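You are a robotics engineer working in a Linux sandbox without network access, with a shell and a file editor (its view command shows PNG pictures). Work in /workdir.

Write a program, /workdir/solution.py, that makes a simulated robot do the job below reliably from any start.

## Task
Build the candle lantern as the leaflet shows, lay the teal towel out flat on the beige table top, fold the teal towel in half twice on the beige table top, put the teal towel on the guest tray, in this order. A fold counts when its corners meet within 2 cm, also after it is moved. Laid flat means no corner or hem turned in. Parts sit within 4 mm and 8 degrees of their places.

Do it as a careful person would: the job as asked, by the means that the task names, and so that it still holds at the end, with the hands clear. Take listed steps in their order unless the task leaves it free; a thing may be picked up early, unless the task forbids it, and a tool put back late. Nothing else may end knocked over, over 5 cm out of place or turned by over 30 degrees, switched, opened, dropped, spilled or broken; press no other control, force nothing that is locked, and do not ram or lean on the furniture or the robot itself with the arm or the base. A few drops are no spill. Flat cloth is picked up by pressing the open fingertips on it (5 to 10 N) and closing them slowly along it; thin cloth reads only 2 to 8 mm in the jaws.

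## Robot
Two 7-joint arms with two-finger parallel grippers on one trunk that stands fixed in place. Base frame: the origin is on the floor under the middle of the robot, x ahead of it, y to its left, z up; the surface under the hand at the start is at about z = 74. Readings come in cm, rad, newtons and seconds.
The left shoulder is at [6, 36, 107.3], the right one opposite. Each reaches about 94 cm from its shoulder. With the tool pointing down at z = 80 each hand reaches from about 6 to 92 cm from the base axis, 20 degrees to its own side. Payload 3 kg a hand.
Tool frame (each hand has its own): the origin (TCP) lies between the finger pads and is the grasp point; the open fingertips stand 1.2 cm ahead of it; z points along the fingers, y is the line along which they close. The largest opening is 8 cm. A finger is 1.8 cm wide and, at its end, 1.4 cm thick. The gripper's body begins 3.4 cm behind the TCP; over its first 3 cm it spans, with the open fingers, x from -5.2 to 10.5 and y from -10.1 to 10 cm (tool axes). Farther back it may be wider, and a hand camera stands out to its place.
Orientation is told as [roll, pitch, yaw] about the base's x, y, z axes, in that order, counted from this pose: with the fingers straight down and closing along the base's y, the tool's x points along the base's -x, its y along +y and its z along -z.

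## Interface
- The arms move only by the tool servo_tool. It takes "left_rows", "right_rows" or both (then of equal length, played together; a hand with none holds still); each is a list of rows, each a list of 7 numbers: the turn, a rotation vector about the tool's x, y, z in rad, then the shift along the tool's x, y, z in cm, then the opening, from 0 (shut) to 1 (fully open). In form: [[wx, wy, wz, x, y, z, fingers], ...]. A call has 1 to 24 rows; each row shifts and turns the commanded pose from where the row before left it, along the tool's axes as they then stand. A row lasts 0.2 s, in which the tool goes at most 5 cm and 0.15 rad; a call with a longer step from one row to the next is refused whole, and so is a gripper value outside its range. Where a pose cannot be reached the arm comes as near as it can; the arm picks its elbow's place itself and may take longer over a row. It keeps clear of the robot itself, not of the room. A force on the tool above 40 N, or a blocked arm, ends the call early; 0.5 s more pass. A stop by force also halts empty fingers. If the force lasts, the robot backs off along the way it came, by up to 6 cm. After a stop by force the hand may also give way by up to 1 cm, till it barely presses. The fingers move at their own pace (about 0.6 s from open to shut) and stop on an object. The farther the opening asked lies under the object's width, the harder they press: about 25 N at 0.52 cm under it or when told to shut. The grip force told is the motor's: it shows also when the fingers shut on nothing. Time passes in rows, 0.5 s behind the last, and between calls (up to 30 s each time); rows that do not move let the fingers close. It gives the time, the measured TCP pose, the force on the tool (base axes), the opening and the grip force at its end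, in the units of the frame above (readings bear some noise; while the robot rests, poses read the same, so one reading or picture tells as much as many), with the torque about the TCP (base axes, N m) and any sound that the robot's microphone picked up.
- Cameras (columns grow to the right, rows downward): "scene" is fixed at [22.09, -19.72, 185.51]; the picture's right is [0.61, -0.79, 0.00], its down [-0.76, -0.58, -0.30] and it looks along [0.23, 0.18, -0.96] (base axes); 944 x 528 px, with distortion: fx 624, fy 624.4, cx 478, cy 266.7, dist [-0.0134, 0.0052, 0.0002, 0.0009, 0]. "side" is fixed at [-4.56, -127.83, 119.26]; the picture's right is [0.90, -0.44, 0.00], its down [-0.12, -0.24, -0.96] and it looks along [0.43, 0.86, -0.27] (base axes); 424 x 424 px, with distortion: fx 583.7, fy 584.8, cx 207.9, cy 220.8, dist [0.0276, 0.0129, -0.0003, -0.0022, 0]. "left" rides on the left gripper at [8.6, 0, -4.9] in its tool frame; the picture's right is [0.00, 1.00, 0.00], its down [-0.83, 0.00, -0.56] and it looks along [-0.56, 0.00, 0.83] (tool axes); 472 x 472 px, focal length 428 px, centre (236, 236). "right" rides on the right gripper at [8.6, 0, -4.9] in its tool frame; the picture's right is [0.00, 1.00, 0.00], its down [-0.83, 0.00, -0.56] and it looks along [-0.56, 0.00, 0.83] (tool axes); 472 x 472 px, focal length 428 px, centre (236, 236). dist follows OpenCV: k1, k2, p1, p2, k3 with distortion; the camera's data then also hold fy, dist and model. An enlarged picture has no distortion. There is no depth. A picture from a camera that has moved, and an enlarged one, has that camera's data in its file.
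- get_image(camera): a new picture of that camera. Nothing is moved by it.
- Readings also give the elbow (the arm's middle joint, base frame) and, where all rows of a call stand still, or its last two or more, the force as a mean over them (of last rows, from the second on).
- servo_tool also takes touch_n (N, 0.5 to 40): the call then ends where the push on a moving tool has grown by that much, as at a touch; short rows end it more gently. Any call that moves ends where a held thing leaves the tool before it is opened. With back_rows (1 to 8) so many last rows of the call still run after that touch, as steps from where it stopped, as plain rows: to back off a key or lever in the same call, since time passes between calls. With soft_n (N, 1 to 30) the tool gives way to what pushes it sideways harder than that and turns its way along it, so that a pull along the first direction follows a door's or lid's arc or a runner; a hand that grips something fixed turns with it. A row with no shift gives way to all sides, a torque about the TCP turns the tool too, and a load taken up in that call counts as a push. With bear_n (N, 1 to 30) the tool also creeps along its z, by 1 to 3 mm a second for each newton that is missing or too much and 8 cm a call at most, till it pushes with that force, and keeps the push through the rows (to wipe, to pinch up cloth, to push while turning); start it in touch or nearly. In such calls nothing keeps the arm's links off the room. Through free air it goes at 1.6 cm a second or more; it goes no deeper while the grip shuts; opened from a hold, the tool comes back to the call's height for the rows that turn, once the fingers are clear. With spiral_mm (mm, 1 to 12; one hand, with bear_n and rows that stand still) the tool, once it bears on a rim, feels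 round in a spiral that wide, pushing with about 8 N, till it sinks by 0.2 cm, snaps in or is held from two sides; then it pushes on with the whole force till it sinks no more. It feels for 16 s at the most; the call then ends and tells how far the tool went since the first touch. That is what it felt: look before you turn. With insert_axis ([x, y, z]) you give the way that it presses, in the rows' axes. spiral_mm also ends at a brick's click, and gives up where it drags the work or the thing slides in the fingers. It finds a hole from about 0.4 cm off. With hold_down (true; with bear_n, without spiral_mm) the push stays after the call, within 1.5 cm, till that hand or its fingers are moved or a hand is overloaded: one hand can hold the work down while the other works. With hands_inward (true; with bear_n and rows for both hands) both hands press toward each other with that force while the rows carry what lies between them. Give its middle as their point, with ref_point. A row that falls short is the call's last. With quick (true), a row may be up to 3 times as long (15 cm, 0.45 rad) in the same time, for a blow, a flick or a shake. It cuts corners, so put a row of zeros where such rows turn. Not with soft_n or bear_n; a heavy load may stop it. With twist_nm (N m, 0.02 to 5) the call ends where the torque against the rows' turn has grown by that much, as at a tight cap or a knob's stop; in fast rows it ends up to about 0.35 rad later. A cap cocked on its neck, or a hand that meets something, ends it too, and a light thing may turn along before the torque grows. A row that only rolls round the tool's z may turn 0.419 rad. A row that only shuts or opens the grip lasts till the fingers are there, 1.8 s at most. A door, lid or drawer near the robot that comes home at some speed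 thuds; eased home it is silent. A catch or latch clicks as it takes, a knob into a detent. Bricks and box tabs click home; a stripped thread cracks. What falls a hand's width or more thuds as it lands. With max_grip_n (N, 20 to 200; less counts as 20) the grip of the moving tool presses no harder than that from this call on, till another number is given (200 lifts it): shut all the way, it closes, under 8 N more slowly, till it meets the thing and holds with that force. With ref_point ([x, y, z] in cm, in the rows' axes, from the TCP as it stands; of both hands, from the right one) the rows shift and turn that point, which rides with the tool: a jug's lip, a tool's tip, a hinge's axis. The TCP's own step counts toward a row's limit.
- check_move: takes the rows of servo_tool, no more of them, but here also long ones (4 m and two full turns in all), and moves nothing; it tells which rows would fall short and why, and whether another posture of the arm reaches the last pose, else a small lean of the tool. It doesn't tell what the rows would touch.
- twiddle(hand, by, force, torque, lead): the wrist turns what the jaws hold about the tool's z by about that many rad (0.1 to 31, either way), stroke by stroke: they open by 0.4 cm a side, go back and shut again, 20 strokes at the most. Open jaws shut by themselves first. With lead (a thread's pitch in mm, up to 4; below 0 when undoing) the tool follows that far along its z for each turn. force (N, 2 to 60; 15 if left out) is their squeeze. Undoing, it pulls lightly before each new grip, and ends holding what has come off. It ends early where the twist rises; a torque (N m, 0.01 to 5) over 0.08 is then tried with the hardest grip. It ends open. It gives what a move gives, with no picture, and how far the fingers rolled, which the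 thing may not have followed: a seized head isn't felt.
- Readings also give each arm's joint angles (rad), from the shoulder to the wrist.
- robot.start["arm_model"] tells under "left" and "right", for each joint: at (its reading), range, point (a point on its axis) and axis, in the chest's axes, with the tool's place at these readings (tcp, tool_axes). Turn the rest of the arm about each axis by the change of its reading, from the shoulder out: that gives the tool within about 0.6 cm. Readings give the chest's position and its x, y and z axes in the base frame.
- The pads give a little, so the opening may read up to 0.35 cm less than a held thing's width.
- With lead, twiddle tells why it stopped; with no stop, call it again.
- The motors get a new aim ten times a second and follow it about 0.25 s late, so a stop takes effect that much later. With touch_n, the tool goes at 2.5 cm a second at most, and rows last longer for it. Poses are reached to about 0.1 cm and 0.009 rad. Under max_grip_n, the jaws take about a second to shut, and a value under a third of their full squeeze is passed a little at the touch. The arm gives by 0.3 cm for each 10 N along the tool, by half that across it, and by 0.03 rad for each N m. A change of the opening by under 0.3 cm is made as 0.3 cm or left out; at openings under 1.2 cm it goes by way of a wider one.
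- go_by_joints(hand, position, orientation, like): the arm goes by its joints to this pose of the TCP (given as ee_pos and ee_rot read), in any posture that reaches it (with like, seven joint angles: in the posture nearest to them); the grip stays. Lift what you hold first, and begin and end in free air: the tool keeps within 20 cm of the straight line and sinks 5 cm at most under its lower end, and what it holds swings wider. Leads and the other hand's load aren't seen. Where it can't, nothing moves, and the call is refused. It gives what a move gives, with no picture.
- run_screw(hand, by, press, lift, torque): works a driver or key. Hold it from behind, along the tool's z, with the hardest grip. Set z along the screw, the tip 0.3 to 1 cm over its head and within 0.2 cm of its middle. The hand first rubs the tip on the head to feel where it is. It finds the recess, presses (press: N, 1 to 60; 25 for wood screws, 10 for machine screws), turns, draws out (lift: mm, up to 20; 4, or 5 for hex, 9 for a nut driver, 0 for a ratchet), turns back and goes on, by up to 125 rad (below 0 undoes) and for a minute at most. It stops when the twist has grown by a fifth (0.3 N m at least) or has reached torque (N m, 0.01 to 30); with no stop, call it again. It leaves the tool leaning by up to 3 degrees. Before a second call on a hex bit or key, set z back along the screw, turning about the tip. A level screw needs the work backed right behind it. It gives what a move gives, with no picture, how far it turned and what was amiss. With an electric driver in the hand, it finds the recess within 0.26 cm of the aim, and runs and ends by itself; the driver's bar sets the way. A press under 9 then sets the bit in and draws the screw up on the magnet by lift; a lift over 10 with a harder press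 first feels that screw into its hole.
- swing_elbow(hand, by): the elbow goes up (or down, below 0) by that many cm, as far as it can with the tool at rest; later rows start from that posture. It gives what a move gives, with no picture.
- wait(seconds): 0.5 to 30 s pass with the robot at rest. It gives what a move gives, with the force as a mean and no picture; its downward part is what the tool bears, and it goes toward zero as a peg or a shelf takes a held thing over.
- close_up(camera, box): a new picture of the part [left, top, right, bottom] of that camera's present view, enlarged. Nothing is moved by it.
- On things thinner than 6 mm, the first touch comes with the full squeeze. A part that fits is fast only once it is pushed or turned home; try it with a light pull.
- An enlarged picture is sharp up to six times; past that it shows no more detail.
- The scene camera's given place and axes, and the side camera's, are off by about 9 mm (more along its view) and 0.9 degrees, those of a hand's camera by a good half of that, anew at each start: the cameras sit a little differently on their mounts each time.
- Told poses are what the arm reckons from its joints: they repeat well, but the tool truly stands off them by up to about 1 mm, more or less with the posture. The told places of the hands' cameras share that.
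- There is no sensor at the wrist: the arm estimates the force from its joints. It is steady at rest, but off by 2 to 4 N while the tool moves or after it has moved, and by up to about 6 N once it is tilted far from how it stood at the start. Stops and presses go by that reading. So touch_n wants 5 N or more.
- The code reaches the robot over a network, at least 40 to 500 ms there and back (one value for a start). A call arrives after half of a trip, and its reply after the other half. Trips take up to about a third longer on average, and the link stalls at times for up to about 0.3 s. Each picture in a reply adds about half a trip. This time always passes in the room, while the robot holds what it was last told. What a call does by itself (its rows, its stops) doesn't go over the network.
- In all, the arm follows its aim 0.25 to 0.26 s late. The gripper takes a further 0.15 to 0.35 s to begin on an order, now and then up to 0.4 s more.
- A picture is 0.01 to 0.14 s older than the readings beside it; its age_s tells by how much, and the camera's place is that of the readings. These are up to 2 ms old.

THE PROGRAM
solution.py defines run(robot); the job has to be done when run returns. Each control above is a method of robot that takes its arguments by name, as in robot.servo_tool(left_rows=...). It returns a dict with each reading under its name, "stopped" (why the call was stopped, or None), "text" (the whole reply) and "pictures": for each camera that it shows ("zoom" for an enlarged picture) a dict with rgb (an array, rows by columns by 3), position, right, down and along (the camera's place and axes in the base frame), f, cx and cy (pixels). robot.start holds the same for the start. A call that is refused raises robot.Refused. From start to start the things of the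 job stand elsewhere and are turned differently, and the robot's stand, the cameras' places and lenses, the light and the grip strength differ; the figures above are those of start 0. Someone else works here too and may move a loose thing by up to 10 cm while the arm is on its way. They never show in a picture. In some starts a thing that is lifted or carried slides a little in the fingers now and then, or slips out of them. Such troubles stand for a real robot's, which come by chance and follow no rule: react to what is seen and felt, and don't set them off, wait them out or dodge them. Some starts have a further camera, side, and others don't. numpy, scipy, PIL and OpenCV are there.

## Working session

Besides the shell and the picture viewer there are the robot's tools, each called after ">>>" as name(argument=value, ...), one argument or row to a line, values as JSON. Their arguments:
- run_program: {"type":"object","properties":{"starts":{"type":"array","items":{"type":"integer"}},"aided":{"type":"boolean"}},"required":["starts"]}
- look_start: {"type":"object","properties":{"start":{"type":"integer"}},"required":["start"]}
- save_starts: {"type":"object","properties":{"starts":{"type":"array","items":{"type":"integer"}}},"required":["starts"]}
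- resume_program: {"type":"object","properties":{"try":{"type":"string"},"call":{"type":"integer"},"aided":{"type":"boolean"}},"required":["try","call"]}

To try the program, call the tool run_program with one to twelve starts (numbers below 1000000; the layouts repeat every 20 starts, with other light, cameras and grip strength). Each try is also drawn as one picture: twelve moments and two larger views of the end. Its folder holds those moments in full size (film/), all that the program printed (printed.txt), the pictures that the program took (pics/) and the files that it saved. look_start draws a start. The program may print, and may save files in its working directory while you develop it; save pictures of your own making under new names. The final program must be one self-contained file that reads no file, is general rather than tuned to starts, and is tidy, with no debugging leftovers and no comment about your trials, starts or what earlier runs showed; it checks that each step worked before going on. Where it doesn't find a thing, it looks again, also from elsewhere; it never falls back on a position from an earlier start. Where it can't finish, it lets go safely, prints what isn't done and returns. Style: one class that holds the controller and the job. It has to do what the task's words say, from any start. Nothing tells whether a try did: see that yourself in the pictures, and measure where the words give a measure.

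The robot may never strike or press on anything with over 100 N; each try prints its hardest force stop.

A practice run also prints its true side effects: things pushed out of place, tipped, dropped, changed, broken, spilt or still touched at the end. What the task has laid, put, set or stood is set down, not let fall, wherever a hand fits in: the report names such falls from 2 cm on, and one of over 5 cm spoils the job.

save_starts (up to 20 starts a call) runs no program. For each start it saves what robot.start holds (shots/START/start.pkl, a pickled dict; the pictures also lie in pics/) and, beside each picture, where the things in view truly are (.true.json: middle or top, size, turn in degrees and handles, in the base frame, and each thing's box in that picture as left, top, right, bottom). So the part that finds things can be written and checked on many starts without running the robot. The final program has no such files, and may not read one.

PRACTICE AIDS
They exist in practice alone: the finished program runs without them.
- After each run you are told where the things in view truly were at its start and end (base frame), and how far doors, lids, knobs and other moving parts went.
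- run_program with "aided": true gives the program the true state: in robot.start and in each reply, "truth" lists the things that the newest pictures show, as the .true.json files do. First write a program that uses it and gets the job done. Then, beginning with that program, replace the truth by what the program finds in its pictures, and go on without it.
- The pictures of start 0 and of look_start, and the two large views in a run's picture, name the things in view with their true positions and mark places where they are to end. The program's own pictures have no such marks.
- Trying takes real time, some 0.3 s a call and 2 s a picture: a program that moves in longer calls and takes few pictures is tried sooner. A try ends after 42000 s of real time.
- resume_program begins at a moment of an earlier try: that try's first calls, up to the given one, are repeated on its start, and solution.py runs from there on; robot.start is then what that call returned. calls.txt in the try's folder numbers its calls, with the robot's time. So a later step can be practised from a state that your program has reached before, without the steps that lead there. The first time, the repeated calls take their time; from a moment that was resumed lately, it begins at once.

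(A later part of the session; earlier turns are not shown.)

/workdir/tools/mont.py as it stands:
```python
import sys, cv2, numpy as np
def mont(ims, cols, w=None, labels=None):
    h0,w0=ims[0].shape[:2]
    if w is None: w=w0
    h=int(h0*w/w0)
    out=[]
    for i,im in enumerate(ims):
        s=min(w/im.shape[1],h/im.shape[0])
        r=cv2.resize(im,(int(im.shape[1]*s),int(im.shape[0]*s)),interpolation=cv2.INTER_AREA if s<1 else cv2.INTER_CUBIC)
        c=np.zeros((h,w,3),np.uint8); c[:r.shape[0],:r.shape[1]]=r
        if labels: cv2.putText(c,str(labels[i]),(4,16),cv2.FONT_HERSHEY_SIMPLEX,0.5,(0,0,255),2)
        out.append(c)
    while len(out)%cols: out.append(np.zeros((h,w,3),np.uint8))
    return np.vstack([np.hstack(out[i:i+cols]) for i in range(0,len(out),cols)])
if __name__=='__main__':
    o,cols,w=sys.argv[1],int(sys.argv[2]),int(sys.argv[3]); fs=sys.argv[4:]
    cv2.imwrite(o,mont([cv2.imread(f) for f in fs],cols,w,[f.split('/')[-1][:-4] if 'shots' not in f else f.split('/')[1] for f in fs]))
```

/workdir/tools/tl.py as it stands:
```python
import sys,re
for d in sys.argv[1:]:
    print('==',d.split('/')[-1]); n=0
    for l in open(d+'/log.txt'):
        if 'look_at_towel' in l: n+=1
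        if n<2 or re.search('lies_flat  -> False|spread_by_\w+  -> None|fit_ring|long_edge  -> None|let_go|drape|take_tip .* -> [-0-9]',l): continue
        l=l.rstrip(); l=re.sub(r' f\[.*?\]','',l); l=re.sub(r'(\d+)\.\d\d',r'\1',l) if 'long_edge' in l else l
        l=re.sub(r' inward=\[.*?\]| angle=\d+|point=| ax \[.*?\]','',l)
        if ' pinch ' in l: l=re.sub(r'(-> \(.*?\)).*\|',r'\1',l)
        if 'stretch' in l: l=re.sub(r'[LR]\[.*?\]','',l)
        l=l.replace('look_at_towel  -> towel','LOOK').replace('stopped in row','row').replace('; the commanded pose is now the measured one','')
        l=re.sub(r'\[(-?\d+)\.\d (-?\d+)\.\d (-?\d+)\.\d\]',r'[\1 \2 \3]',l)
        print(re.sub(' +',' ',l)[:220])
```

```bash
cd /workdir && sed -i "s/re.search('lies_flat/re.search(r'lies_flat/" tools/tl.py && for s in 21 24 25; do head -1 runs/016_start$s/log.txt; grep -n "look_at_towel\| drape\| pinch" runs/016_start$s/log.txt | tail -10 | cut -c1-330; done; cat runs/016_start21/printed.txt | tail -30
```

```text
layout -1 (gap1=6.00 shift1=0.30 pull1=0 gap2=7 force2=10 shift2=1.00 hem2=1.00 pull2=0.00 end2=3.60)
116:473s #212  drape 26.5 31.8 2.4 -> None [58.9 21.6 0.3] [34.9 22.1 1.4] [35.6 -22.0 0.9] [56.5 -22.8 1.2] open 0.87 | L[33.5 19.8 76.4] g0.63 f[0 -1 2] R[33.4 -19.9 76.5] g0.63 f[3 2 -0]
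118:484s #217 look_at_towel  -> towel(area 1297 44.8x30.5 at [43.7 -0.2] ax [0.05 1.00] tips [57 -23]101 [30 22]105 [28 -21]114 [58 21]121) v51 T [58.9 21.6 0.3] [29.4 22.2 0.3] [27.4 -21.3 0.1] [56.5 -22.8 1.2] open 0.99
120:505s #222  pinch 6.0 -> () [56.9 21.5 0.3] [32.2 22.4 0.3] [30.1 -21.9 0.3] [54.8 -22.6 1.1] open 0.9 | L[44.7 18.0 77.7] g0.45 f[0 -1 -0] R[42.9 -18.6 77.8] g0.45 f[2 1 -2]
121:514s #225  drape 14.6 23.6 3.0 -> None [49.8 22.2 0.9] [49.3 22.2 0.3] [49.0 -22.4 0.4] [49.2 -21.8 1.8] open 0.48 | L[37.1 18.3 76.9] g0.45 f[1 1 3] R[37.0 -18.3 77.2] g0.45 f[3 2 1]
122:526s #230  look_at_towel  -> towel(area 654 44.9x16.4 at [43.3 -0.2] ax [-0.01 1.00] tips [36 -23]98 [35 21]111 [50 22]115 [49 -22]118) v52 T [49.8 22.2 0.9] [49.3 22.2 0.3] [49.0 -22.4 0.4] [49.2 -21.8 1.8] open 0.5
124:541s #235  pinch  -> () [50.4 19.4 0.9] [49.9 19.4 0.3] [49.7 -20.1 0.4] [49.9 -19.5 1.7] open 0.44 | R[45.1 0.8 77.9] g1.36 f[1 1 -0]
125:549s #238  drape 22.4 31.4 3.6 -> None [52.7 -6.3 1.9] [51.3 -6.1 1.5] [50.9 -2.9 0.3] [53.3 -6.9 0.3] open 0.26 | R[45.0 -24.5 77.6] g1.36 f[2 1 4]
126:555s #242  look_at_towel  -> towel(area 365 25.4x15.7 at [45.0 -15.2] ax [0.07 1.00] tips [51 -3]109 [37 -26]112 [53 -6]113 [51 -28]117 [38 -4]119) v53 T [52.7 -6.3 1.9] [51.3 -6.1 1.5] [50.9 -3.0 0.3] [53.3 -6.9 0.3] open 0.27
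128:569s #247  pinch 7.4 11.0 -> () [52.6 -8.3 2.0] [51.3 -8.1 1.5] [51.0 -4.5 0.3] [53.4 -8.4 0.3] open 0.23 | R[44.4 -20.9 78.5] g1.54 f[2 -1 -2]
129:598s #256  look_at_towel  -> towel(area 327 22.2x16.4 at [47.0 -43.3] ax [-1.00 0.00] tips [36 -50]104 [58 -36]109 [37 -36]115 [57 -51]129) v54 T [56.4 -50.4 2.0] [56.8 -49.0 2.3] [56.3 -47.1 0.9] [53.1 -46.5 0.8] open 0.22
layout -1 (gap1=6.00 shift1=0.30 pull1=0 gap2=7 force2=10 shift2=1.00 hem2=1.00 pull2=0.00 end2=3.60)
124:489s #234  drape 26.5 30.1 2.4 -> None [58.0 29.2 0.5] [33.7 28.9 1.9] [33.5 -14.9 1.2] [57.1 -15.4 0.7] open 0.86 | L[33.4 26.4 76.5] g0.46 f[-0 0 4] R[33.5 -12.5 76.5] g0.46 f[-0 0 1]
126:505s #239 look_at_towel  -> towel(area 1302 44.9x30.1 at [43.4 7.1] ax [0.02 1.00] tips [29 29]101 [58 29]103 [57 -15]108 [29 -15]109) v53 T [58.0 29.2 0.5] [28.6 29.0 0.4] [28.2 -15.0 0.8] [57.1 -15.4 0.7] open 1.0
128:523s #244  pinch 6.0 -> () [56.2 29.1 0.5] [31.4 29.4 0.4] [30.7 -15.1 0.9] [55.2 -15.2 0.8] open 0.9 | L[44.0 25.4 77.7] g0.42 f[0 -2 -1] R[43.1 -11.2 77.7] g0.42 f[-1 1 -1]
129:531s #247  drape 14.6 23.6 3.0 -> None [49.4 29.5 1.0] [49.2 29.3 0.3] [49.0 -15.4 0.3] [49.8 -14.9 1.4] open 0.49 | L[37.0 25.5 77.0] g0.42 f[0 1 -0] R[37.1 -11.3 77.0] g0.42 f[0 0 0]
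130:542s #252  look_at_towel  -> towel(area 659 46.0x15.9 at [43.3 7.1] ax [-0.02 1.00] tips [37 -16]82 [35 30]100 [50 -15]106 [50 29]115) v54 T [49.4 29.5 1.0] [49.2 29.3 0.3] [49.0 -15.4 0.3] [49.8 -14.9 1.4] open 0.51
132:555s #257  pinch  -> () [50.1 26.7 1.0] [49.9 26.5 0.3] [49.4 -13.2 0.3] [50.3 -12.3 1.3] open 0.45 | R[44.6 8.2 78.0] g1.14 f[-1 1 -2]
133:563s #260  drape 22.4 31.4 3.6 -> None [52.1 4.0 2.0] [50.8 3.9 1.4] [50.4 7.2 0.3] [53.3 2.6 0.3] open 0.26 | R[44.6 -14.3 77.7] g1.14 f[-1 1 1]
134:574s #264  look_at_towel  -> towel(area 377 25.9x16.7 at [44.5 -5.2] ax [0.09 1.00] tips [37 6]107 [36 -16]109 [51 -19]112 [50 7]115 [53 4]134) v55 T [52.1 4.0 2.0] [50.8 3.9 1.4] [50.4 7.2 0.3] [53.3 2.6 0.3] open 0.28
136:586s #269  pinch 7.4 11.0 -> () [51.9 1.7 2.0] [50.8 1.8 1.4] [50.6 5.5 0.3] [53.4 0.8 0.3] open 0.23 | R[44.0 -11.0 78.6] g1.48 f[-2 -2 -3]
137:612s #277  look_at_towel  -> towel(area 318 20.6x16.8 at [42.2 -32.9] ax [1.00 0.00] tips [52 -25]110 [52 -41]112 [32 -40]114 [32 -27]120) v56 T [50.7 -40.4 4.2] [50.8 -39.2 3.6] [48.5 -39.5 0.9] [47.1 -40.9 1.0] open 0.22
layout -1 (gap1=6.00 shift1=0.30 pull1=0 gap2=7 force2=10 shift2=1.00 hem2=1.00 pull2=0.00 end2=3.60)
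112:the towel's midline could not be pinched
114:331s #195 look_at_towel  -> towel(area 1301 44.9x30.5 at [55.1 0.4] ax [0.06 1.00] tips [68 -23]105 [41 23]108 [70 22]112 [39 -20]115) v46 T [70.7 21.9 0.3] [41.4 23.6 0.5] [39.3 -19.7 1.6] [67.8 -22.6 0.7] open 1.0
117:348s #201  pinch 6.0 -> () [68.7 21.9 0.3] [44.1 23.6 0.5] [42.1 -20.6 1.5] [66.0 -22.3 0.7] open 0.89 | L[56.3 18.7 77.8] g0.4 f[2 -1 -1] R[54.1 -17.9 77.6] g0.41 f[2 -1 -3]
118:355s #204  drape 14.6 23.6 3.0 -> None [58.5 24.1 0.6] [57.7 24.4 0.3] [57.7 -19.9 0.3] [58.4 -19.8 1.4] open 0.49 | L[45.7 20.1 77.0] g0.4 f[4 -0 1] R[45.7 -16.4 77.0] g0.41 f[4 -2 -1]
119:366s #209  look_at_towel  -> towel(area 651 45.3x16.0 at [51.9 2.2] ax [-0.02 1.00] tips [44 24]89 [44 -20]94 [58 -20]108 [58 24]114) v47 T [58.4 24.2 0.6] [57.6 24.4 0.3] [57.7 -19.9 0.3] [58.4 -19.8 1.3] open 0.49
121:378s #214  pinch 7.0 -> () [58.8 21.6 0.6] [58.0 21.9 0.3] [58.3 -17.3 0.3] [59.1 -17.1 1.3] open 0.43 | R[53.3 3.2 77.8] g1.03 f[1 -2 -4]
122:385s #217  drape 22.4 31.4 3.6 -> None [58.6 -1.4 1.1] [55.1 0.2 0.9] [60.0 0.0 0.5] [61.9 -3.6 0.3] open 0.26 | R[53.1 -19.7 77.7] g1.03 f[4 -1 -1]
123:391s #221  look_at_towel  -> towel(area 377 24.1x18.4 at [52.1 -11.6] ax [0.05 1.00] tips [62 -4]111 [60 -0]115 [45 -22]120 [59 -24]121 [44 -2]122 [47 0]145) v48 T [58.6 -1.4 1.1] [55.1 0.2 0.9] [60.0 0.0 0.5] [61.9 -3.6 0.3] open 0.29
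125:403s #226  pinch 7.4 11.0 -> () [59.2 -5.3 1.4] [55.9 -3.0 1.0] [60.4 -2.6 0.5] [62.1 -6.1 0.3] open 0.23 | R[51.9 -16.6 78.6] g1.57 f[3 -2 -4]
126:428s #235  look_at_towel  -> towel(area 318 20.9x16.7 at [55.5 -38.7] ax [-1.00 0.06] tips [65 -47]106 [45 -46]109 [46 -31]121 [64 -31]127) v49 T [61.8 -46.7 2.0] [65.0 -43.2 2.0] [65.0 -47.3 1.3] [63.9 -45.7 0.9] open 0.23
```

```bash
cd /workdir && python3 tools/tl.py runs/016_start24 runs/016_start25 runs/016_start26 | grep -v '^ *File\|^Traceback\|^ *\^\|^ *raise\|^ *self\.\|^ *r=\|^ *return' | cut -c1-200
```

```text
== 016_start24
232s #138 LOOK(area 369 24.0x23.5 at [43.7 2.4] tips [50 12]99 [30 4]104 [45 -13]108 [29 -2]125 [52 10]128 [39 12]134 [34 7]137) v42 T [37 6 0] [49 12 0] [45 -13 0] [30 3 0] open 0.29
257s #146 pinch 5.0 -> () L[49 9 78] g0.3
281s #157 pinch 5.0 -> () L[47 34 95] g0.3 R[45 4 77] g0.46
288s #159 stretch 34.7 -> 48.28 | g0.27 g0.46
307s #168 LOOK(area 763 47.7x25.7 at [40.5 4.9] tips [51 12]100 [53 -1]109 [29 28]109 [28 -15]144 [33 -19]146 [27 25]147 [30 -18]154) v46 T [51 11 0] [29 28 0] [53 -1 0] [33 -19 0] open 0.59
 !! #175 row 3 (left hand): the held thing left the tool
329s #176 pinch 5.0 -> (left) L[48 11 78] g0.0
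347s #182 pinch 6.0 -> () L[48 11 77] g0.49
374s #193 pinch 5.0 -> () L[47 34 95] g0.46 R[43 9 77] g0.42
386s #197 stretch 31.1 -> 50.47 | g0.46 g0.3
407s #205 LOOK(area 556 55.4x20.8 at [38.9 7.1] tips [34 35]98 [45 12]112 [48 -2]112 [31 -20]118 [28 -18]153) v51 T [33 34 2] [45 11 0] [30 -19 0] [48 -1 0] open 0.44
407s #205 long_edge -> (cost=8 tips={lef:([33 35]) rig:([48 -1])} turn=-0)
 !! #209 row 10 (left hand): the force on the tool passed its limit at 52 N (the readings are from after the
 !! #210 row 4 (left hand): the held thing left the tool
427s #212 pinch 5.0 -> () L[33 32 77] g0.53 R[44 -1 77] g0.46
433s #215 stretch 35.4 -> 40.57 | g0.49 g0.46
459s #224 LOOK(area 1072 46.2x26.4 at [43.9 5.4] tips [31 28]69 [33 -17]97 [57 27]110 [54 -18]115) v52 T [31 27 3] [56 26 0] [54 -17 0] [36 -15 0] open 0.83
459s #224 long_edge -> (cost=4 tips={lef:([57 26]) rig:([54 -17])} turn=0)
478s #229 pinch 5.0 -> () L[54 24 77] g0.46 R[52 -15 77] g0.46
482s #231 stretch -> 40.17 | g0.46 g0.46
505s #239 LOOK(area 1302 44.9x30.1 at [43.4 7.1] tips [29 29]101 [58 29]103 [57 -15]108 [29 -15]109) v53 T [58 29 0] [28 29 0] [28 -15 0] [57 -15 0] open 1.0
505s #239 lies_flat -> True
523s #244 pinch 6.0 -> () L[44 25 77] g0.42 R[43 -11 77] g0.42
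542s #252 LOOK(area 659 46.0x15.9 at [43.3 7.1] tips [37 -16]82 [35 30]100 [50 -15]106 [50 29]115) v54 T [49 29 1] [49 29 0] [49 -15 0] [49 -14 1] open 0.51
542s #252 fold_lengthwise -> towel(area 659 46.0x15.9 at [43.3 7.1] tips [37 -16]82 [35 30]100 [50 -15]106 [50 29]115)
555s #257 pinch -> () R[44 8 78] g1.14
574s #264 LOOK(area 377 25.9x16.7 at [44.5 -5.2] tips [37 6]107 [36 -16]109 [51 -19]112 [50 7]115 [53 4]134) v55 T [52 4 2] [50 3 1] [50 7 0] [53 2 0] open 0.28
574s #264 fold_crosswise -> towel(area 377 25.9x16.7 at [44.5 -5.2] tips [37 6]107 [36 -16]109 [51 -19]112 [50 7]115 [53 4]134)
586s #269 pinch 7.4 11.0 -> () R[44 -11 78] g1.48
612s #277 LOOK(area 318 20.6x16.8 at [42.2 -32.9] tips [52 -25]110 [52 -41]112 [32 -40]114 [32 -27]120) v56 T [50 -40 4] [50 -39 3] [48 -39 0] [47 -40 1] open 0.22
612s #277 put_on_tray -> None
END 612.2 real 2754
== 016_start25
202s #135 LOOK(area 435 29.2x21.8 at [62.6 -1.3] tips [72 -10]103 [63 13]108 [52 -15]115 [53 7]131 [58 10]135 [52 -1]137 [53 -6]140) v40 T [54 1 0] [62 13 1] [72 -10 0] [51 -15 0] open 0.33
223s #142 pinch 5.0 -> () L[64 10 78] g0.63
248s #153 pinch 5.0 -> () L[57 29 96] g0.49 R[52 -2 77] g0.59
255s #157 stretch 36.8 -> 45.45 | g0.49 g0.47
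278s #166 LOOK(area 749 52.8x22.4 at [49.6 1.2] tips [40 -25]98 [39 27]99 [61 -8]111 [59 12]136 [59 7]146 [38 25]151) v44 T [56 10 0] [39 27 1] [61 -7 0] [41 -24 0] open 0.58
278s #166 long_edge -> (cost=7 tips={lef:([39 27]) rig:([60 -7])} turn=-0)
294s #171 pinch 5.0 -> () L[40 24 77] g0.45 R[57 -7 77] g0.34
301s #175 stretch 36.1 -> 41.06 | g0.41 g0.32
319s #183 LOOK(area 1299 44.8x30.5 at [55.1 0.4] tips [39 -20]108 [70 22]111 [68 -23]112 [42 23]114) v45 T [70 21 0] [41 23 0] [39 -19 1] [67 -22 0] open 1.0
319s #183 lies_flat -> True
 SHORT left ['fold_lengthwise'] [56 18 92] [57 39 114] [-0.166, -0.127, 0.103, 2.016, 0.012, 1.255, -0.279]
 SHORT right ['fold_lengthwise'] [54 -17 92] [55 1 122] [0.52, 0.969, 0.309, 0.096, 0.017, 2.381, 0.82]
 SHORT left ['pinch'] [56 18 77] [57 38 113] [-0.159, -0.126, 0.106, 2.042, 0.014, 1.225, -0.309]
 SHORT right ['pinch'] [54 -17 77] [56 1 122] [0.52, 0.974, 0.309, 0.091, 0.016, 2.382, 0.819]
328s #192 pinch 6.0 -> (left right)
328s #192 fold_lengthwise -> RAISED the towel's midline could not be pinched
the towel's midline could not be pinched
331s #195 LOOK(area 1301 44.9x30.5 at [55.1 0.4] tips [68 -23]105 [41 23]108 [70 22]112 [39 -20]115) v46 T [70 21 0] [41 23 0] [39 -19 1] [67 -22 0] open 1.0
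331s #195 lies_flat -> True
 !! #199 row 15 (right hand): the held thing left the tool
348s #201 pinch 6.0 -> () L[56 18 77] g0.4 R[54 -17 77] g0.41
366s #209 LOOK(area 651 45.3x16.0 at [51.9 2.2] tips [44 24]89 [44 -20]94 [58 -20]108 [58 24]114) v47 T [58 24 0] [57 24 0] [57 -19 0] [58 -19 1] open 0.49
366s #209 fold_lengthwise -> towel(area 651 45.3x16.0 at [51.9 2.2] tips [44 24]89 [44 -20]94 [58 -20]108 [58 24]114)
378s #214 pinch 7.0 -> () R[53 3 77] g1.03
391s #221 LOOK(area 377 24.1x18.4 at [52.1 -11.6] tips [62 -4]111 [60 -0]115 [45 -22]120 [59 -24]121 [44 -2]122 [47 0]145) v48 T [58 -1 1] [55 0 0] [60 0 0] [61 -3 0] open 0.29
391s #221 fold_crosswise -> towel(area 377 24.1x18.4 at [52.1 -11.6] tips [62 -4]111 [60 -0]115 [45 -22]120 [59 -24]121 [44 -2]122 [47 0]145)
403s #226 pinch 7.4 11.0 -> () R[51 -16 78] g1.57
428s #235 LOOK(area 318 20.9x16.7 at [55.5 -38.7] tips [65 -47]106 [45 -46]109 [46 -31]121 [64 -31]127) v49 T [61 -46 2] [65 -43 2] [65 -47 1] [63 -45 0] open 0.23
428s #235 put_on_tray -> None
END 428.5 real 1866
== 016_start26
281s #154 LOOK(area 343 23.4x22.8 at [66.1 0.4] tips [63 -13]103 [53 4]119 [76 5]120 [74 8]122 [73 -1]124 [51 0]134 [72 -10]146) v46 T [60 6 0] [74 8 1] [62 -13 0] [52 4 0] open 0.27
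302s #160 pinch 5.0 -> () R[64 -10 78] g0.65
332s #171 pinch 5.0 -> () L[63 1 77] g0.61 R[56 -24 96] g0.53
340s #174 stretch 32.5 -> 45.28 | g0.76 g0.76
358s #182 LOOK(area 567 47.7x22.3 at [50.1 3.5] tips [38 22]97 [61 16]107 [40 -20]114 [55 -11]117 [42 27]144) v50 T [38 21 0] [61 15 0] [43 -17 0] [55 -11 1] open 0.45
358s #182 long_edge -> (cost=6 tips={lef:([38 22]) rig:([40 -20])} turn=-0)
379s #187 pinch 5.0 -> () L[41 23 78] g0.69 R[42 -17 77] g0.84
385s #189 stretch -> 46.03 | g0.69 g0.84
404s #197 LOOK(area 663 49.6x20.9 at [48.6 2.6] tips [59 15]105 [40 27]109 [57 -11]117 [39 -21]131 [45 -21]146) v51 T [39 24 0] [59 15 0] [45 -19 0] [57 -11 1] open 0.52
404s #197 long_edge -> (cost=6 tips={lef:([40 27]) rig:([57 -11])} turn=-0)
 !! #201 row 9 (left hand): the force on the tool passed its limit at 40 N (the readings are from after the
424s #203 pinch 5.0 -> () L[41 24 77] g0.76 R[54 -9 77] g0.29
429s #205 stretch 36.3 -> 39.95 | g0.76 g0.29
454s #213 LOOK(area 500 46.1x17.6 at [50.1 1.9] tips [44 25]105 [59 -19]106 [55 8]109 [53 -21]110 [42 -19]115 [42 24]134 [45 -20]139) v52 T [42 22 0] [55 7 0] [53 -21 0] [45 -19 2] open 0.41
454s #213 long_edge -> (cost=3 tips={lef:([44 24]) rig:([42 -19])} turn=0)
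 !! #217 row 7 (left hand): the force on the tool passed its limit at 40 N (the readings are from after the
476s #219 pinch 5.0 -> () L[42 22 77] g0.82 R[44 -17 77] g0.69
482s #222 stretch -> 40.52 | g0.82 g0.67
508s #230 LOOK(area 517 44.9x23.5 at [50.1 1.8] tips [44 25]96 [36 -17]102 [59 -20]104 [55 7]107 [54 -21]113 [42 24]144) v53 T [43 23 0] [55 7 0] [54 -21 0] [35 -16 1] open 0.41
526s #238 pinch 5.0 -> () L[43 21 78] g0.84
554s #249 pinch 5.0 -> () L[56 29 96] g0.78 R[60 5 78] g0.73
559s #251 stretch 29.8 -> 34.75 | g0.78 g0.73
 !! #252 row 9 (right hand): the held thing left the tool
561s #252 spread_by_diagonal -> RAISED row 9 (right hand): the held thing left the tool;
Setback: row 9 (right hand): the held thing left the tool
585s #262 LOOK(area 333 24.0x18.9 at [58.5 13.5] tips [49 22]115 [47 7]125 [70 21]137 [61 3]146 [71 17]148 [48 19]149) v57 T [49 19 3] [63 5 2] [55 12 1] [64 13 0] open 0.26
605s #269 pinch 5.0 -> () L[53 18 79] g0.82
622s #278 pinch 5.0 -> ? [55 29 18] [55 30 0] [52 -2 0] [59 15 0] open 0.34 | L[56 29 96] g0.76 R[60 0 75] g4.98
622s #278 take_tip right -> ?
622s #278 spread_by_diagonal -> ?
 try: _job(j)
 ~~~~^^^
 t=j.flatten()
 ~~~~~~~~~~~~~~~~~~~~~~~^^^^^^^
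 runs[free] = self.take_tip(free, min(tail.tips, key=lambda tip: side * tip.point[1]))
 ~~~~~~~~~~~~~^^^^^^^^^^^^^^^^^^^^^^^^^^^^^^^^^^^^^^^^^^^^^^^^^^^^^^^^^^^
 if not self.pinch({hand: (grip.xy, grip.axes)}, 6.0 if attempt else 5.0):
 ~~~~~~~~~~^^^^^^^^^^^^^^^^^^^^^^^^^^^^^^^^^^^^^^^^^^^^^^^^^^^^^^^
 while self.fingers(grips, openings, bear_n=force + float(np.clip(resting - 0.5, -1.5, 2.5))) and len(openings) > 1:
 ~~~~~~~~~~~~^^^^^^^^^^^^^^^^^^^^^^^^^^^^^^^^^^^^^^^^^^^^^^^^^^^^^^^^^^^^^^^^^^^^^^^^^^
 p=self.at('right').copy(); r=_fg(self,hands,op,**o)
 ~~~^^^^^^^^^^^^^^^^^^^
 ~~~~~~~~~^^^^^^^^^^^^^^^^^^^^^^^^^^^^^^^^^^^^^^^^^^^^^^^^^^^^^^^^^^^^^^^^^^^^^^^^^^^^^^^^^^^^^^^^^^^^
 reply = self.robot.servo_tool(**rows, **options)
 if s.job.state['t']>_CAP: raise TimeoutError('cap')
TimeoutError: cap
END 622.5 real 2935
```

```bash
cd /workdir && python3 tools/tl.py runs/016_start31 runs/016_start34 runs/016_start257 | grep -v '^ *File\|^Traceback\|^ *\^\|^ *raise\|^ *self\.\|^ *r=\|^ *return\|~~~\|^ *if \|^ *while \|^ *try\|^ *t=\|^ *reply' | cut -c1-200; pip list 2>/dev/null | head -40; which gcc g++ cc clang rustc
```

```text
== 016_start31
223s #137 LOOK(area 360 23.9x23.3 at [53.8 0.6] tips [67 -3]94 [62 -9]104 [43 1]109 [61 14]117 [54 13]128 [46 4]130 [43 -4]131) v42 T [48 5 0] [58 14 0] [61 -9 0] [43 1 0] open 0.28
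242s #143 pinch 5.0 -> () R[60 -6 77] g0.64
271s #154 pinch 5.0 -> () L[55 4 78] g0.46 R[52 -19 95] g0.62
277s #157 stretch 30.1 -> 35.46 | g0.46 g0.64
 SHORT left ['spread_by_diagonal'] [52 -0 132] [52 -0 130] [0.312, -0.244, 0.421, 1.981, -0.672, 0.803, 1.08]
 SHORT right ['spread_by_diagonal'] [52 -14 96] [52 -14 97] [0.25, 0.016, 0.166, 2.334, 0.079, 0.752, 0.361]
 SHORT right ['spread_by_diagonal'] [52 -17 99] [52 -17 98] [0.232, -0.024, 0.141, 2.347, 0.007, 0.817, 0.374]
307s #168 pinch 5.0 -> () L[52 34 95] g0.44 R[53 8 77] g0.44
313s #170 stretch 31.4 -> 44.00 | g0.46 g0.51
342s #182 pinch 5.0 -> () L[51 14 77] g0.48 R[52 -19 96] g0.41
348s #184 stretch 38.7 -> 49.14 | g0.48 g0.46
369s #192 LOOK(area 751 51.1x24.1 at [45.4 9.7] tips [54 -2]112 [35 -15]115 [58 18]115 [36 34]130 [32 -11]133 [38 36]144 [44 32]148) v50 T [37 35 0] [58 17 0] [34 -15 0] [53 -2 0] open 0.59
369s #192 long_edge -> (cost=7 tips={lef:([35 34]) rig:([31 -11])} turn=0)
388s #197 pinch 5.0 -> () L[38 32 77] g0.69 R[34 -10 77] g0.62
395s #199 stretch -> 50.80 | g0.67 g0.62
418s #207 LOOK(area 716 55.7x22.1 at [45.6 8.0] tips [38 -19]100 [56 -1]112 [37 36]115 [57 17]118) v51 T [37 35 1] [57 17 0] [38 -19 2] [56 -0 0] open 0.56
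418s #207 long_edge -> (cost=7 tips={lef:([37 35]) rig:([55 -0])} turn=-0)
433s #212 pinch 5.0 -> () L[38 32 77] g0.48 R[52 -0 77] g0.44
438s #214 stretch 35.8 -> 39.11 | g0.48 g0.44
463s #222 LOOK(area 518 51.4x18.2 at [43.3 3.6] tips [40 29]69 [38 -14]108 [55 -20]108 [51 6]125 [57 -18]134 [47 15]143 [37 -4]148) v52 T [39 28 0] [51 5 2] [54 -20 0] [42 -14 1] open 0.42
463s #222 long_edge -> (cost=7 tips={lef:([39 29]) rig:([38 -14])} turn=0)
 !! #226 row 9 (left hand): the force on the tool passed its limit at 40 N (the readings are from after the
 !! #227 row 3 (left hand): the force on the tool passed its limit at 55 N (the readings are from after the
 !! #228 row 2 (left hand): the force on the tool passed its limit at 61 N (the readings are from after the
481s #230 pinch 5.0 -> () L[39 25 77] g0.44 R[41 -12 77] g0.69
486s #232 stretch -> 39.85 | g0.44 g0.69
509s #240 LOOK(area 609 45.4x27.0 at [48.1 6.5] tips [39 30]93 [59 -17]94 [33 -12]113) v53 T [38 29 1] [45 2 1] [59 -17 0] [32 -12 0] open 0.48
534s #248 pinch 5.0 -> () L[38 26 78] g0.51
562s #259 pinch 5.0 -> () L[52 34 96] g0.51 R[61 3 77] g0.46
570s #261 stretch 36.7 -> 51.00 | g0.32 g0.48
592s #269 LOOK(area 794 51.9x26.6 at [46.3 5.6] tips [34 31]99 [54 -4]108 [59 15]108 [38 -21]131 [35 -18]134 [32 27]148) v57 T [34 30 0] [59 14 0] [38 -21 0] [54 -4 0] open 0.62
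592s #269 long_edge -> (cost=7 tips={lef:([34 30]) rig:([54 -4])} turn=-0)
606s #274 pinch 5.0 -> () L[34 27 77] g0.46 R[50 -3 77] g0.44
611s #276 stretch 35.1 -> 38.75 | g0.46 g0.41
621s #280 spread_by_edge -> ?
 stopped = self.play(steps, **options)
TimeoutError: cap
END 621.0 real 2798
== 016_start34
73s #44 LOOK(area 391 25.8x22.6 at [72.0 -20.5] tips [57 -18]83 [80 -10]109 [57 -22]125 [63 -14]126 [69 -9]126 [72 -35]128 [61 -17]131) v21 T [66 -13 0] [80 -9 1] [71 -34 0] [56 -17 3] open 0.3
78s #47 sight_ring left -> ([54.30 28.68 76.20] v22)
80s #49 pick left cup -> RAISED the cup is no longer where it was T[50.0, 34.5, 75.1] tilt 0 yaw -86.0 | L[54 28 79] g8.0
Setback: the cup is no longer where it was
87s #53 find_tray -> v24 (middle=[65.10 -48.50] length=34.40 width=22.00 axis=[1.00 -0.00])T[65.4, -48.5, 75.1] tilt 0 yaw -90.0
 SHORT left ['part_views'] [73 26 117] [68 27 117] [0.093, 0.829, 0.077, 0.487, 0.017, 2.271, 0.164]
 SHORT left ['part_views'] [73 12 117] [68 26 117] [0.094, 0.806, 0.077, 0.531, 0.019, 2.251, 0.168]
96s #62 part_views -> (v25 v26 v27 v28)
 score cup 0.7
96s #62 find_parts -> {cup:[50.00 34.30 74.00]} T[50.0, 34.5, 75.1]
96s #62 search cup -> None
99s #64 sight_ring left -> ([50.03 34.59 76.20] v29)
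107s #69 pick left cup -> (pitch=0 bias=0) T[49.9, 34.6, 76.6] tilt 0 yaw -86.0 | L[50 34 77] g5.73
107s #69 free_spot -> [50.00 13.50 74.00]
116s #74 set_down left -> None | L[50 13 88] g8.0
123s #77 sight_ring right -> ([49.83 13.30 76.20] v31)
130s #82 foot_offset v33 cup -> -0.23
131s #83 pick right cup -> (pitch=0 bias=-0.22) T[49.9, 13.4, 76.6] tilt 0 yaw -85.0 | R[49 13 77] g5.73
137s #86 sight_ring right -> ([78.84 -48.62 75.55] v34)
137s #86 foot_offset v34 cup -> -0.21
146s #92 sight_ring right -> ([78.90 -48.72 76.80] v35)
146s #92 seated cup -> True
146s #92 insert cup -0.2 -> None T[79.0, -48.6, 75.7] tilt 0 yaw -86.0T[65.4, -48.5, 75.1] tilt 0 yaw -90.0 | R[81 -48 89] g8.0
155s #97 sight_ring left -> ([71.62 33.50 79.20] v37)
163s #102 pick left candle -> (pitch=-0.15 bias=0) T[71.6, 33.5, 78.2] tilt 0 yaw 105.0 | L[71 33 79] g3.71
163s #102 free_spot -> [60.00 13.50 74.00]
175s #107 set_down left -0.1 -> None | L[60 13 90] g8.0
184s #111 sight_ring right -> ([59.87 13.23 79.20] v39)
191s #116 foot_offset v41 candle -> -0.17
193s #117 pick right candle -> (pitch=0 bias=-0.23) T[60.0, 13.4, 78.2] tilt 0 yaw -152.0 | R[59 13 79] g3.71
198s #120 sight_ring right -> ([78.92 -48.70 76.80] v42)
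198s #120 foot_offset v42 candle -> -0.20
208s #126 sight_ring right -> ([78.97 -48.81 80.20] v43)
208s #126 seated candle -> True
208s #126 insert candle -0.2 -> None T[79.1, -48.6, 77.7] tilt 0 yaw -163.0T[65.5, -48.5, 75.1] tilt 0 yaw -90.0 | R[81 -48 93] g8.0
217s #131 sight_ring left -> ([70.03 23.62 82.40] v45)
225s #136 pick left chimney -> (pitch=0 bias=0) T[69.9, 23.7, 79.7] tilt 0 yaw -21.0 | L[70 23 82] g5.14
225s #136 free_spot -> [66.00 13.50 74.00]
234s #141 set_down left -> None | L[66 13 92] g8.0
241s #144 sight_ring right -> ([65.79 13.30 82.40] v47)
248s #149 foot_offset v49 chimney -> -0.01
250s #150 pick right chimney -> (pitch=0 bias=0.02) T[65.8, 13.3, 79.7] tilt 0 yaw -21.0 | R[65 13 82] g5.14
255s #153 sight_ring right -> ([78.94 -48.71 76.80] v50)
255s #153 foot_offset v50 chimney -> -0.04
266s #159 sight_ring right -> ([79.09 -48.86 83.35] v51)
266s #159 seated chimney -> True
266s #159 insert chimney 0.0 -> None T[79.1, -48.7, 79.2] tilt 0 yaw -21.0T[65.5, -48.5, 75.1] tilt 0 yaw -90.0 | R[81 -48 96] g8.0
 SHORT right ['look_at_towel'] [60 0 124] [62 -5 120] [0.323, 0.819, 0.38, 0.457, -0.091, 2.197, 0.592]
270s #161 LOOK(area 392 25.8x22.6 at [72.0 -20.5] tips [57 -18]85 [72 -35]110 [80 -10]112 [57 -22]127 [69 -9]128 [63 -14]131 [61 -17]132) v52 T [66 -13 0] [80 -9 1] [71 -34 0] [56 -17 3] open 0.3
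284s #167 pinch 5.0 -> () R[59 -19 77] g0.77
312s #178 pinch 5.0 -> () L[65 4 77] g0.45 R[61 -26 95] g0.72
321s #180 stretch 36.3 -> 48.73 | g0.45 g0.69
 SHORT right ['look_at_towel'] [60 0 124] [59 -1 122] [0.445, 0.77, 0.157, 0.49, 0.126, 2.197, 0.726]
343s #188 LOOK(area 555 50.5x19.3 at [52.9 -1.4] tips [45 -27]73 [62 10]109 [61 -11]112 [48 24]120 [43 20]124) v56 T [62 10 0] [48 24 0] [61 -10 0] [44 -25 2] open 0.43
343s #188 long_edge -> (cost=9 tips={lef:([42 20]) rig:([44 -26])} turn=-0)
363s #193 pinch 5.0 -> () L[45 19 77] g0.83 R[45 -23 77] g0.78
370s #195 stretch -> 49.69 | g0.83 g0.77
 SHORT right ['look_at_towel'] [60 0 124] [59 -1 122] [0.471, 0.768, 0.061, 0.49, 0.195, 2.201, 0.712]
391s #205 LOOK(area 687 45.1x23.6 at [47.7 4.5] tips [50 28]106 [64 -12]109 [43 -20]118 [44 25]131 [57 15]131) v58 T [53 13 0] [50 28 0] [63 -11 0] [42 -19 -6] open 0.54
391s #205 long_edge -> (cost=5 tips={lef:([50 28]) rig:([63 -11])} turn=-0)
409s #210 pinch 5.0 -> () L[48 25 77] g0.45 R[60 -10 77] g0.62
416s #213 stretch 37.7 -> 42.23 | g0.45 g0.27
 SHORT right ['look_at_towel'] [60 0 124] [59 -1 122] [0.525, 0.752, -0.091, 0.522, 0.297, 2.189, 0.688]
436s #221 LOOK(area 1121 45.3x27.3 at [60.5 1.4] tips [48 -22]107 [74 -20]109 [71 24]114 [46 23]117 [49 23]151) v59 T [70 24 0] [48 22 3] [50 -21 1] [74 -19 0] open 0.86
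436s #221 long_edge -> (cost=3 tips={lef:([45 22]) rig:([48 -21])} turn=-0)
456s #226 pinch 5.0 -> () L[48 20 77] g0.56 R[50 -19 77] g0.66
460s #228 stretch -> 40.71 | g0.54 g0.66
 SHORT right ['look_at_towel'] [60 0 124] [59 -1 122] [0.585, 0.761, -0.265, 0.515, 0.41, 2.201, 0.66]
479s #236 LOOK(area 1116 45.3x27.9 at [57.0 0.5] tips [43 22]100 [44 -22]110 [70 -21]110 [68 23]116) v60 T [68 23 0] [42 21 3] [47 -21 1] [70 -21 0] open 0.86
502s #244 pinch 5.0 -> () L[45 20 77] g0.66
526s #255 pinch 5.0 -> () L[61 26 95] g0.62 R[67 -1 77] g0.58
534s #257 stretch 34.0 -> 49.77 | g0.69 g0.59
 SHORT right ['look_at_towel'] [60 0 124] [59 -1 122] [0.422, 0.785, 0.239, 0.466, 0.052, 2.21, 0.642]
556s #265 LOOK(area 690 48.4x25.8 at [48.6 2.2] tips [66 -9]106 [60 8]111 [45 -24]122 [41 -7]150 [54 18]152) v64 T [60 8 0] [45 26 1] [66 -8 0] [44 -24 0] open 0.54
572s #271 pinch 5.0 -> () R[62 -8 77] g0.34
 !! #281 row 10 (left hand): the held thing left the tool
603s #283 pinch 5.0 -> () L[62 -0 78] g0.77 R[61 -27 96] g0.32
610s #285 stretch 32.0 -> 40.24 | g0.78 g0.32
624s #290 spread_by_diagonal -> ?
 tail = self.find_towel(self.look(free))
 spy=self.robot; spy.stack.append('look'); v=_fl(self,hand); spy.stack.pop(); v.n=spy.n; return v
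 picture = self.robot.get_image(camera=hand)["pictures"][hand]
TimeoutError: cap
END 624.1 real 2770
== 016_start257
275s #155 LOOK(area 404 26.5x22.1 at [60.2 -1.0] tips [59 -14]99 [44 -2]114 [70 8]116 [52 6]132 [59 10]135 [67 -10]142 [71 5]146) v48 T [55 6 0] [69 8 1] [58 -14 0] [43 -1 0] open 0.31
295s #161 pinch 5.0 -> () R[59 -11 77] g0.62
 !! #172 row 3 (left hand): the held thing left the tool
326s #173 pinch 5.0 -> (left) L[53 10 78] g0.0 R[52 -20 96] g0.62
345s #179 pinch 6.0 -> () L[53 9 77] g0.47 R[52 -20 96] g0.62
352s #181 stretch 34.9 -> 48.08 | g0.47 g0.66
374s #190 LOOK(area 679 52.5x23.0 at [45.5 4.7] tips [36 31]67 [57 18]108 [49 -6]115 [39 -21]116 [33 -14]140 [35 -19]154) v53 T [36 31 0] [57 17 1] [39 -21 0] [49 -5 0] open 0.54
374s #190 long_edge -> (cost=4 tips={lef:([57 18]) rig:([39 -21])} turn=0)
395s #195 pinch 5.0 -> () L[54 17 77] g0.59 R[38 -18 77] g0.43
400s #197 stretch -> 40.26 | g0.55 g0.43
424s #205 LOOK(area 1059 44.7x25.9 at [49.7 6.1] tips [37 28]97 [37 -15]112 [63 28]115 [59 -16]118) v54 T [62 28 0] [40 27 2] [40 -15 0] [59 -16 0] open 0.82
424s #205 long_edge -> (cost=5 tips={lef:([37 28]) rig:([36 -14])} turn=0)
 !! #209 row 11 (right hand): the held thing left the tool
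446s #211 pinch 5.0 -> () L[39 26 77] g0.66 R[39 -13 77] g0.66
451s #213 stretch -> 40.48 | g0.66 g0.66
474s #221 LOOK(area 1047 45.0x26.7 at [48.4 7.7] tips [34 28]106 [36 -15]109 [59 31]114 [60 -14]116 [39 -15]128) v55 T [59 30 0] [37 28 2] [39 -15 0] [59 -13 0] open 0.81
474s #221 long_edge -> (cost=4 tips={lef:([34 28]) rig:([36 -14])} turn=-0)
 !! #225 row 13 (right hand): the held thing left the tool
496s #227 pinch 5.0 -> () L[37 26 77] g0.66 R[38 -12 77] g0.62
501s #229 stretch -> 40.92 | g0.66 g0.62
522s #238 LOOK(area 1106 45.0x27.0 at [48.9 7.7] tips [37 -15]79 [35 28]110 [61 -14]116 [60 30]119) v56 T [60 30 0] [38 28 2] [37 -14 3] [61 -13 0] open 0.86
542s #244 pinch 5.0 -> () R[39 -11 78] g0.55
 !! #255 row 3 (left hand): the held thing left the tool
572s #256 pinch 5.0 -> (left) L[53 11 78] g0.0 R[51 -20 96] g0.51
589s #262 pinch 6.0 -> () L[53 11 77] g0.47 R[51 -20 96] g0.51
596s #264 stretch 36.6 -> 51.48 | g0.47 g0.55
617s #273 LOOK(area 623 52.1x22.6 at [44.3 4.4] tips [33 30]65 [53 -3]109 [55 13]114 [34 -21]126) v61 T [32 30 0] [55 13 0] [35 -21 0] [53 -2 1] open 0.5
617s #273 long_edge -> (cost=8 tips={lef:([55 13]) rig:([34 -21])} turn=0)
622s #274 pinch 5.0 -> ? [32 30 0] [55 13 0] [35 -21 0] [53 -2 1] open 0.5 | L[51 12 94] g4.99 R[36 -18 94] g4.95
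622s #274 spread_by_edge -> ?
 missed = self.pinch({hand: (grips[hand][0] + extra * edge.tips[hand].inward, grips[hand][1])
 for hand in missed}, 5.0 + extra / 2, start=4.5)
 for hand, (xy, axes) in grips.items()}, 3)
 stopped = self.play(steps, **options)
TimeoutError: cap
END 622.2 real 2616which: no gcc in (/usr/local/sbin:/usr/local/bin:/usr/sbin:/usr/bin:/sbin:/bin)
which: no g++ in (/usr/local/sbin:/usr/local/bin:/usr/sbin:/usr/bin:/sbin:/bin)
which: no cc in (/usr/local/sbin:/usr/local/bin:/usr/sbin:/usr/bin:/sbin:/bin)
which: no clang in (/usr/local/sbin:/usr/local/bin:/usr/sbin:/usr/bin:/sbin:/bin)
which: no rustc in (/usr/local/sbin:/usr/local/bin:/usr/sbin:/usr/bin:/sbin:/bin)
```

```bash
cd /workdir && cat tools/pk.py; python3 tools/pk.py 4 400 runs/016_start21/p04[1-6]* runs/016_start21/p048* runs/016_start21/p05[0-4]*
```

```text
import sys,pickle,cv2,subprocess,os
os.makedirs('/tmp/pk',exist_ok=True); out=[]
for f in sys.argv[3:]:
    if f.endswith('.pkl'):
        n='/tmp/pk/'+f.split('/')[-2].replace('start','')+'_'+os.path.basename(f)[:-4]+'.png'; cv2.imwrite(n,pickle.load(open(f,'rb'))[0]['rgb'][...,::-1]); out.append(n)
    else: out.append(f)
subprocess.run(['python','/workdir/tools/mont.py','/workdir/v/a.png',sys.argv[1],sys.argv[2]]+out)
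```

View /workdir/v/a.png

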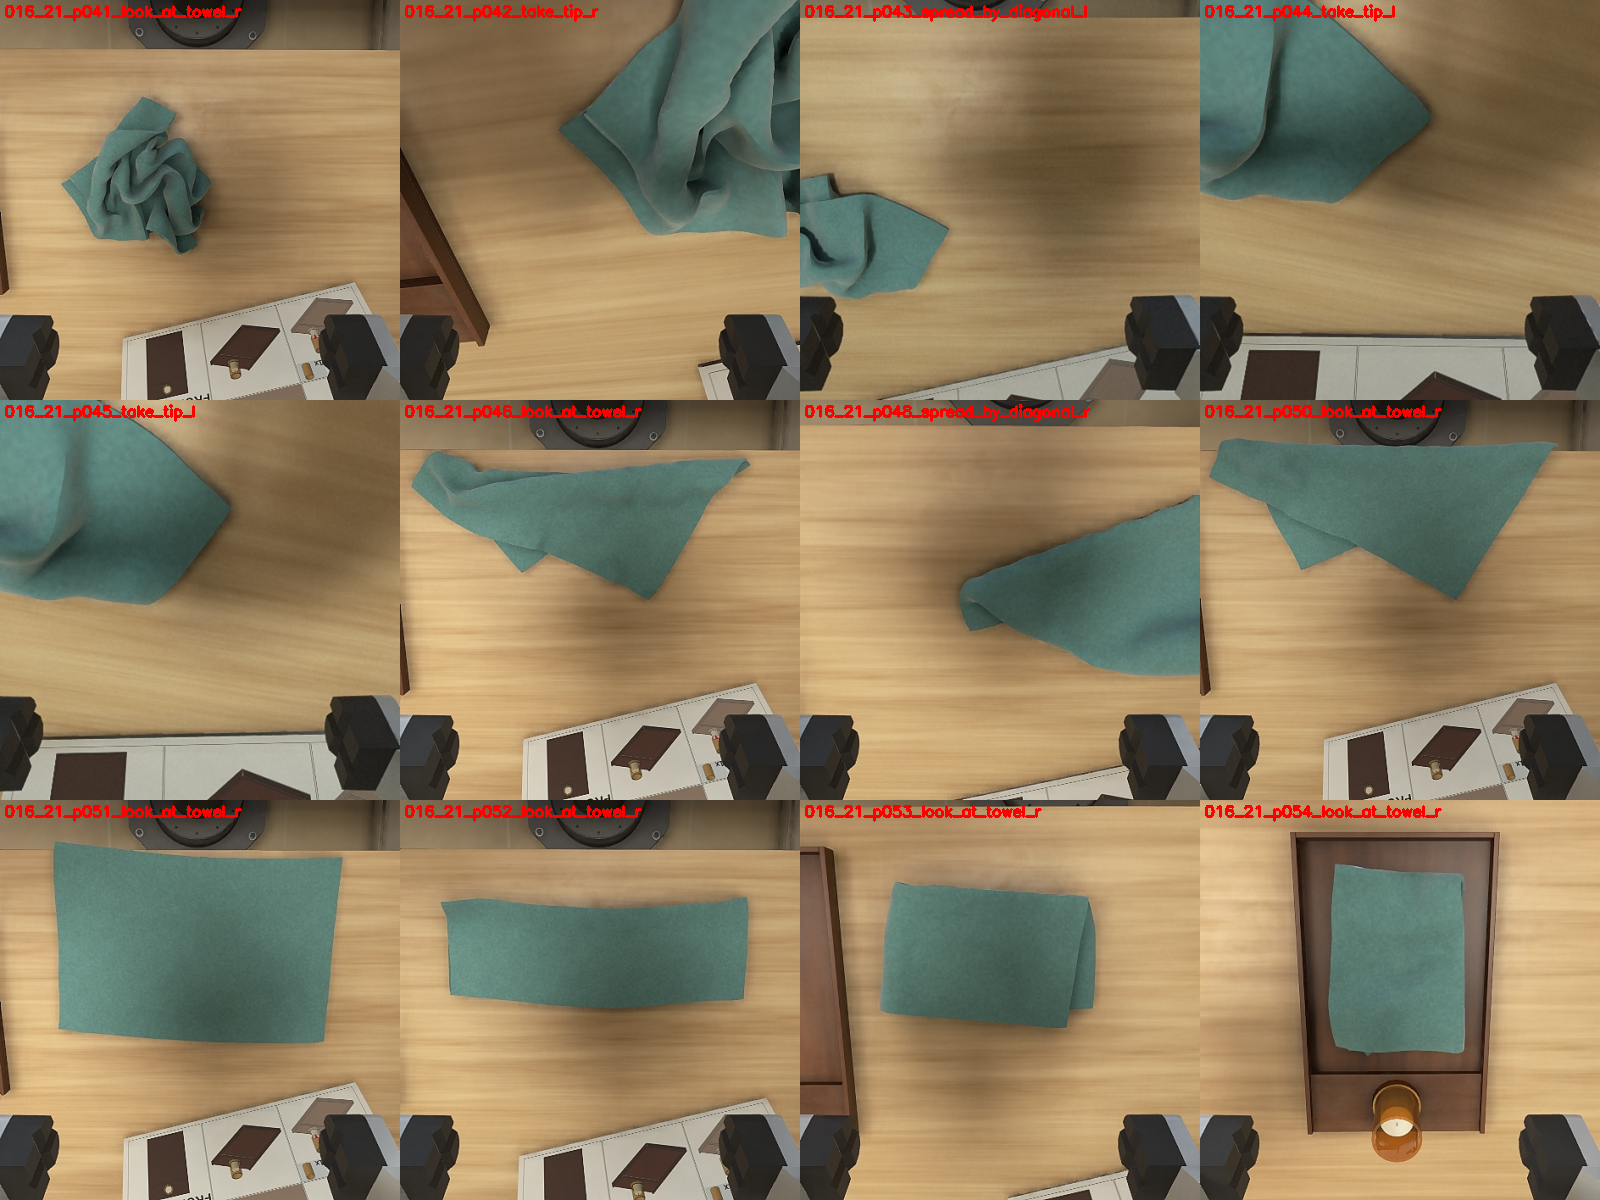

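```bash
cd /workdir && python3 tools/pk.py 5 330 $(ls runs/016_start257/*look_at_towel* | tail -5) $(ls runs/016_start31/*look_at_towel* | tail -5) $(ls runs/016_start26/*look_at_towel* | tail -5) $(ls runs/016_start34/*look_at_towel* | tail -6 | head -5)
```

```text
(no output)
```

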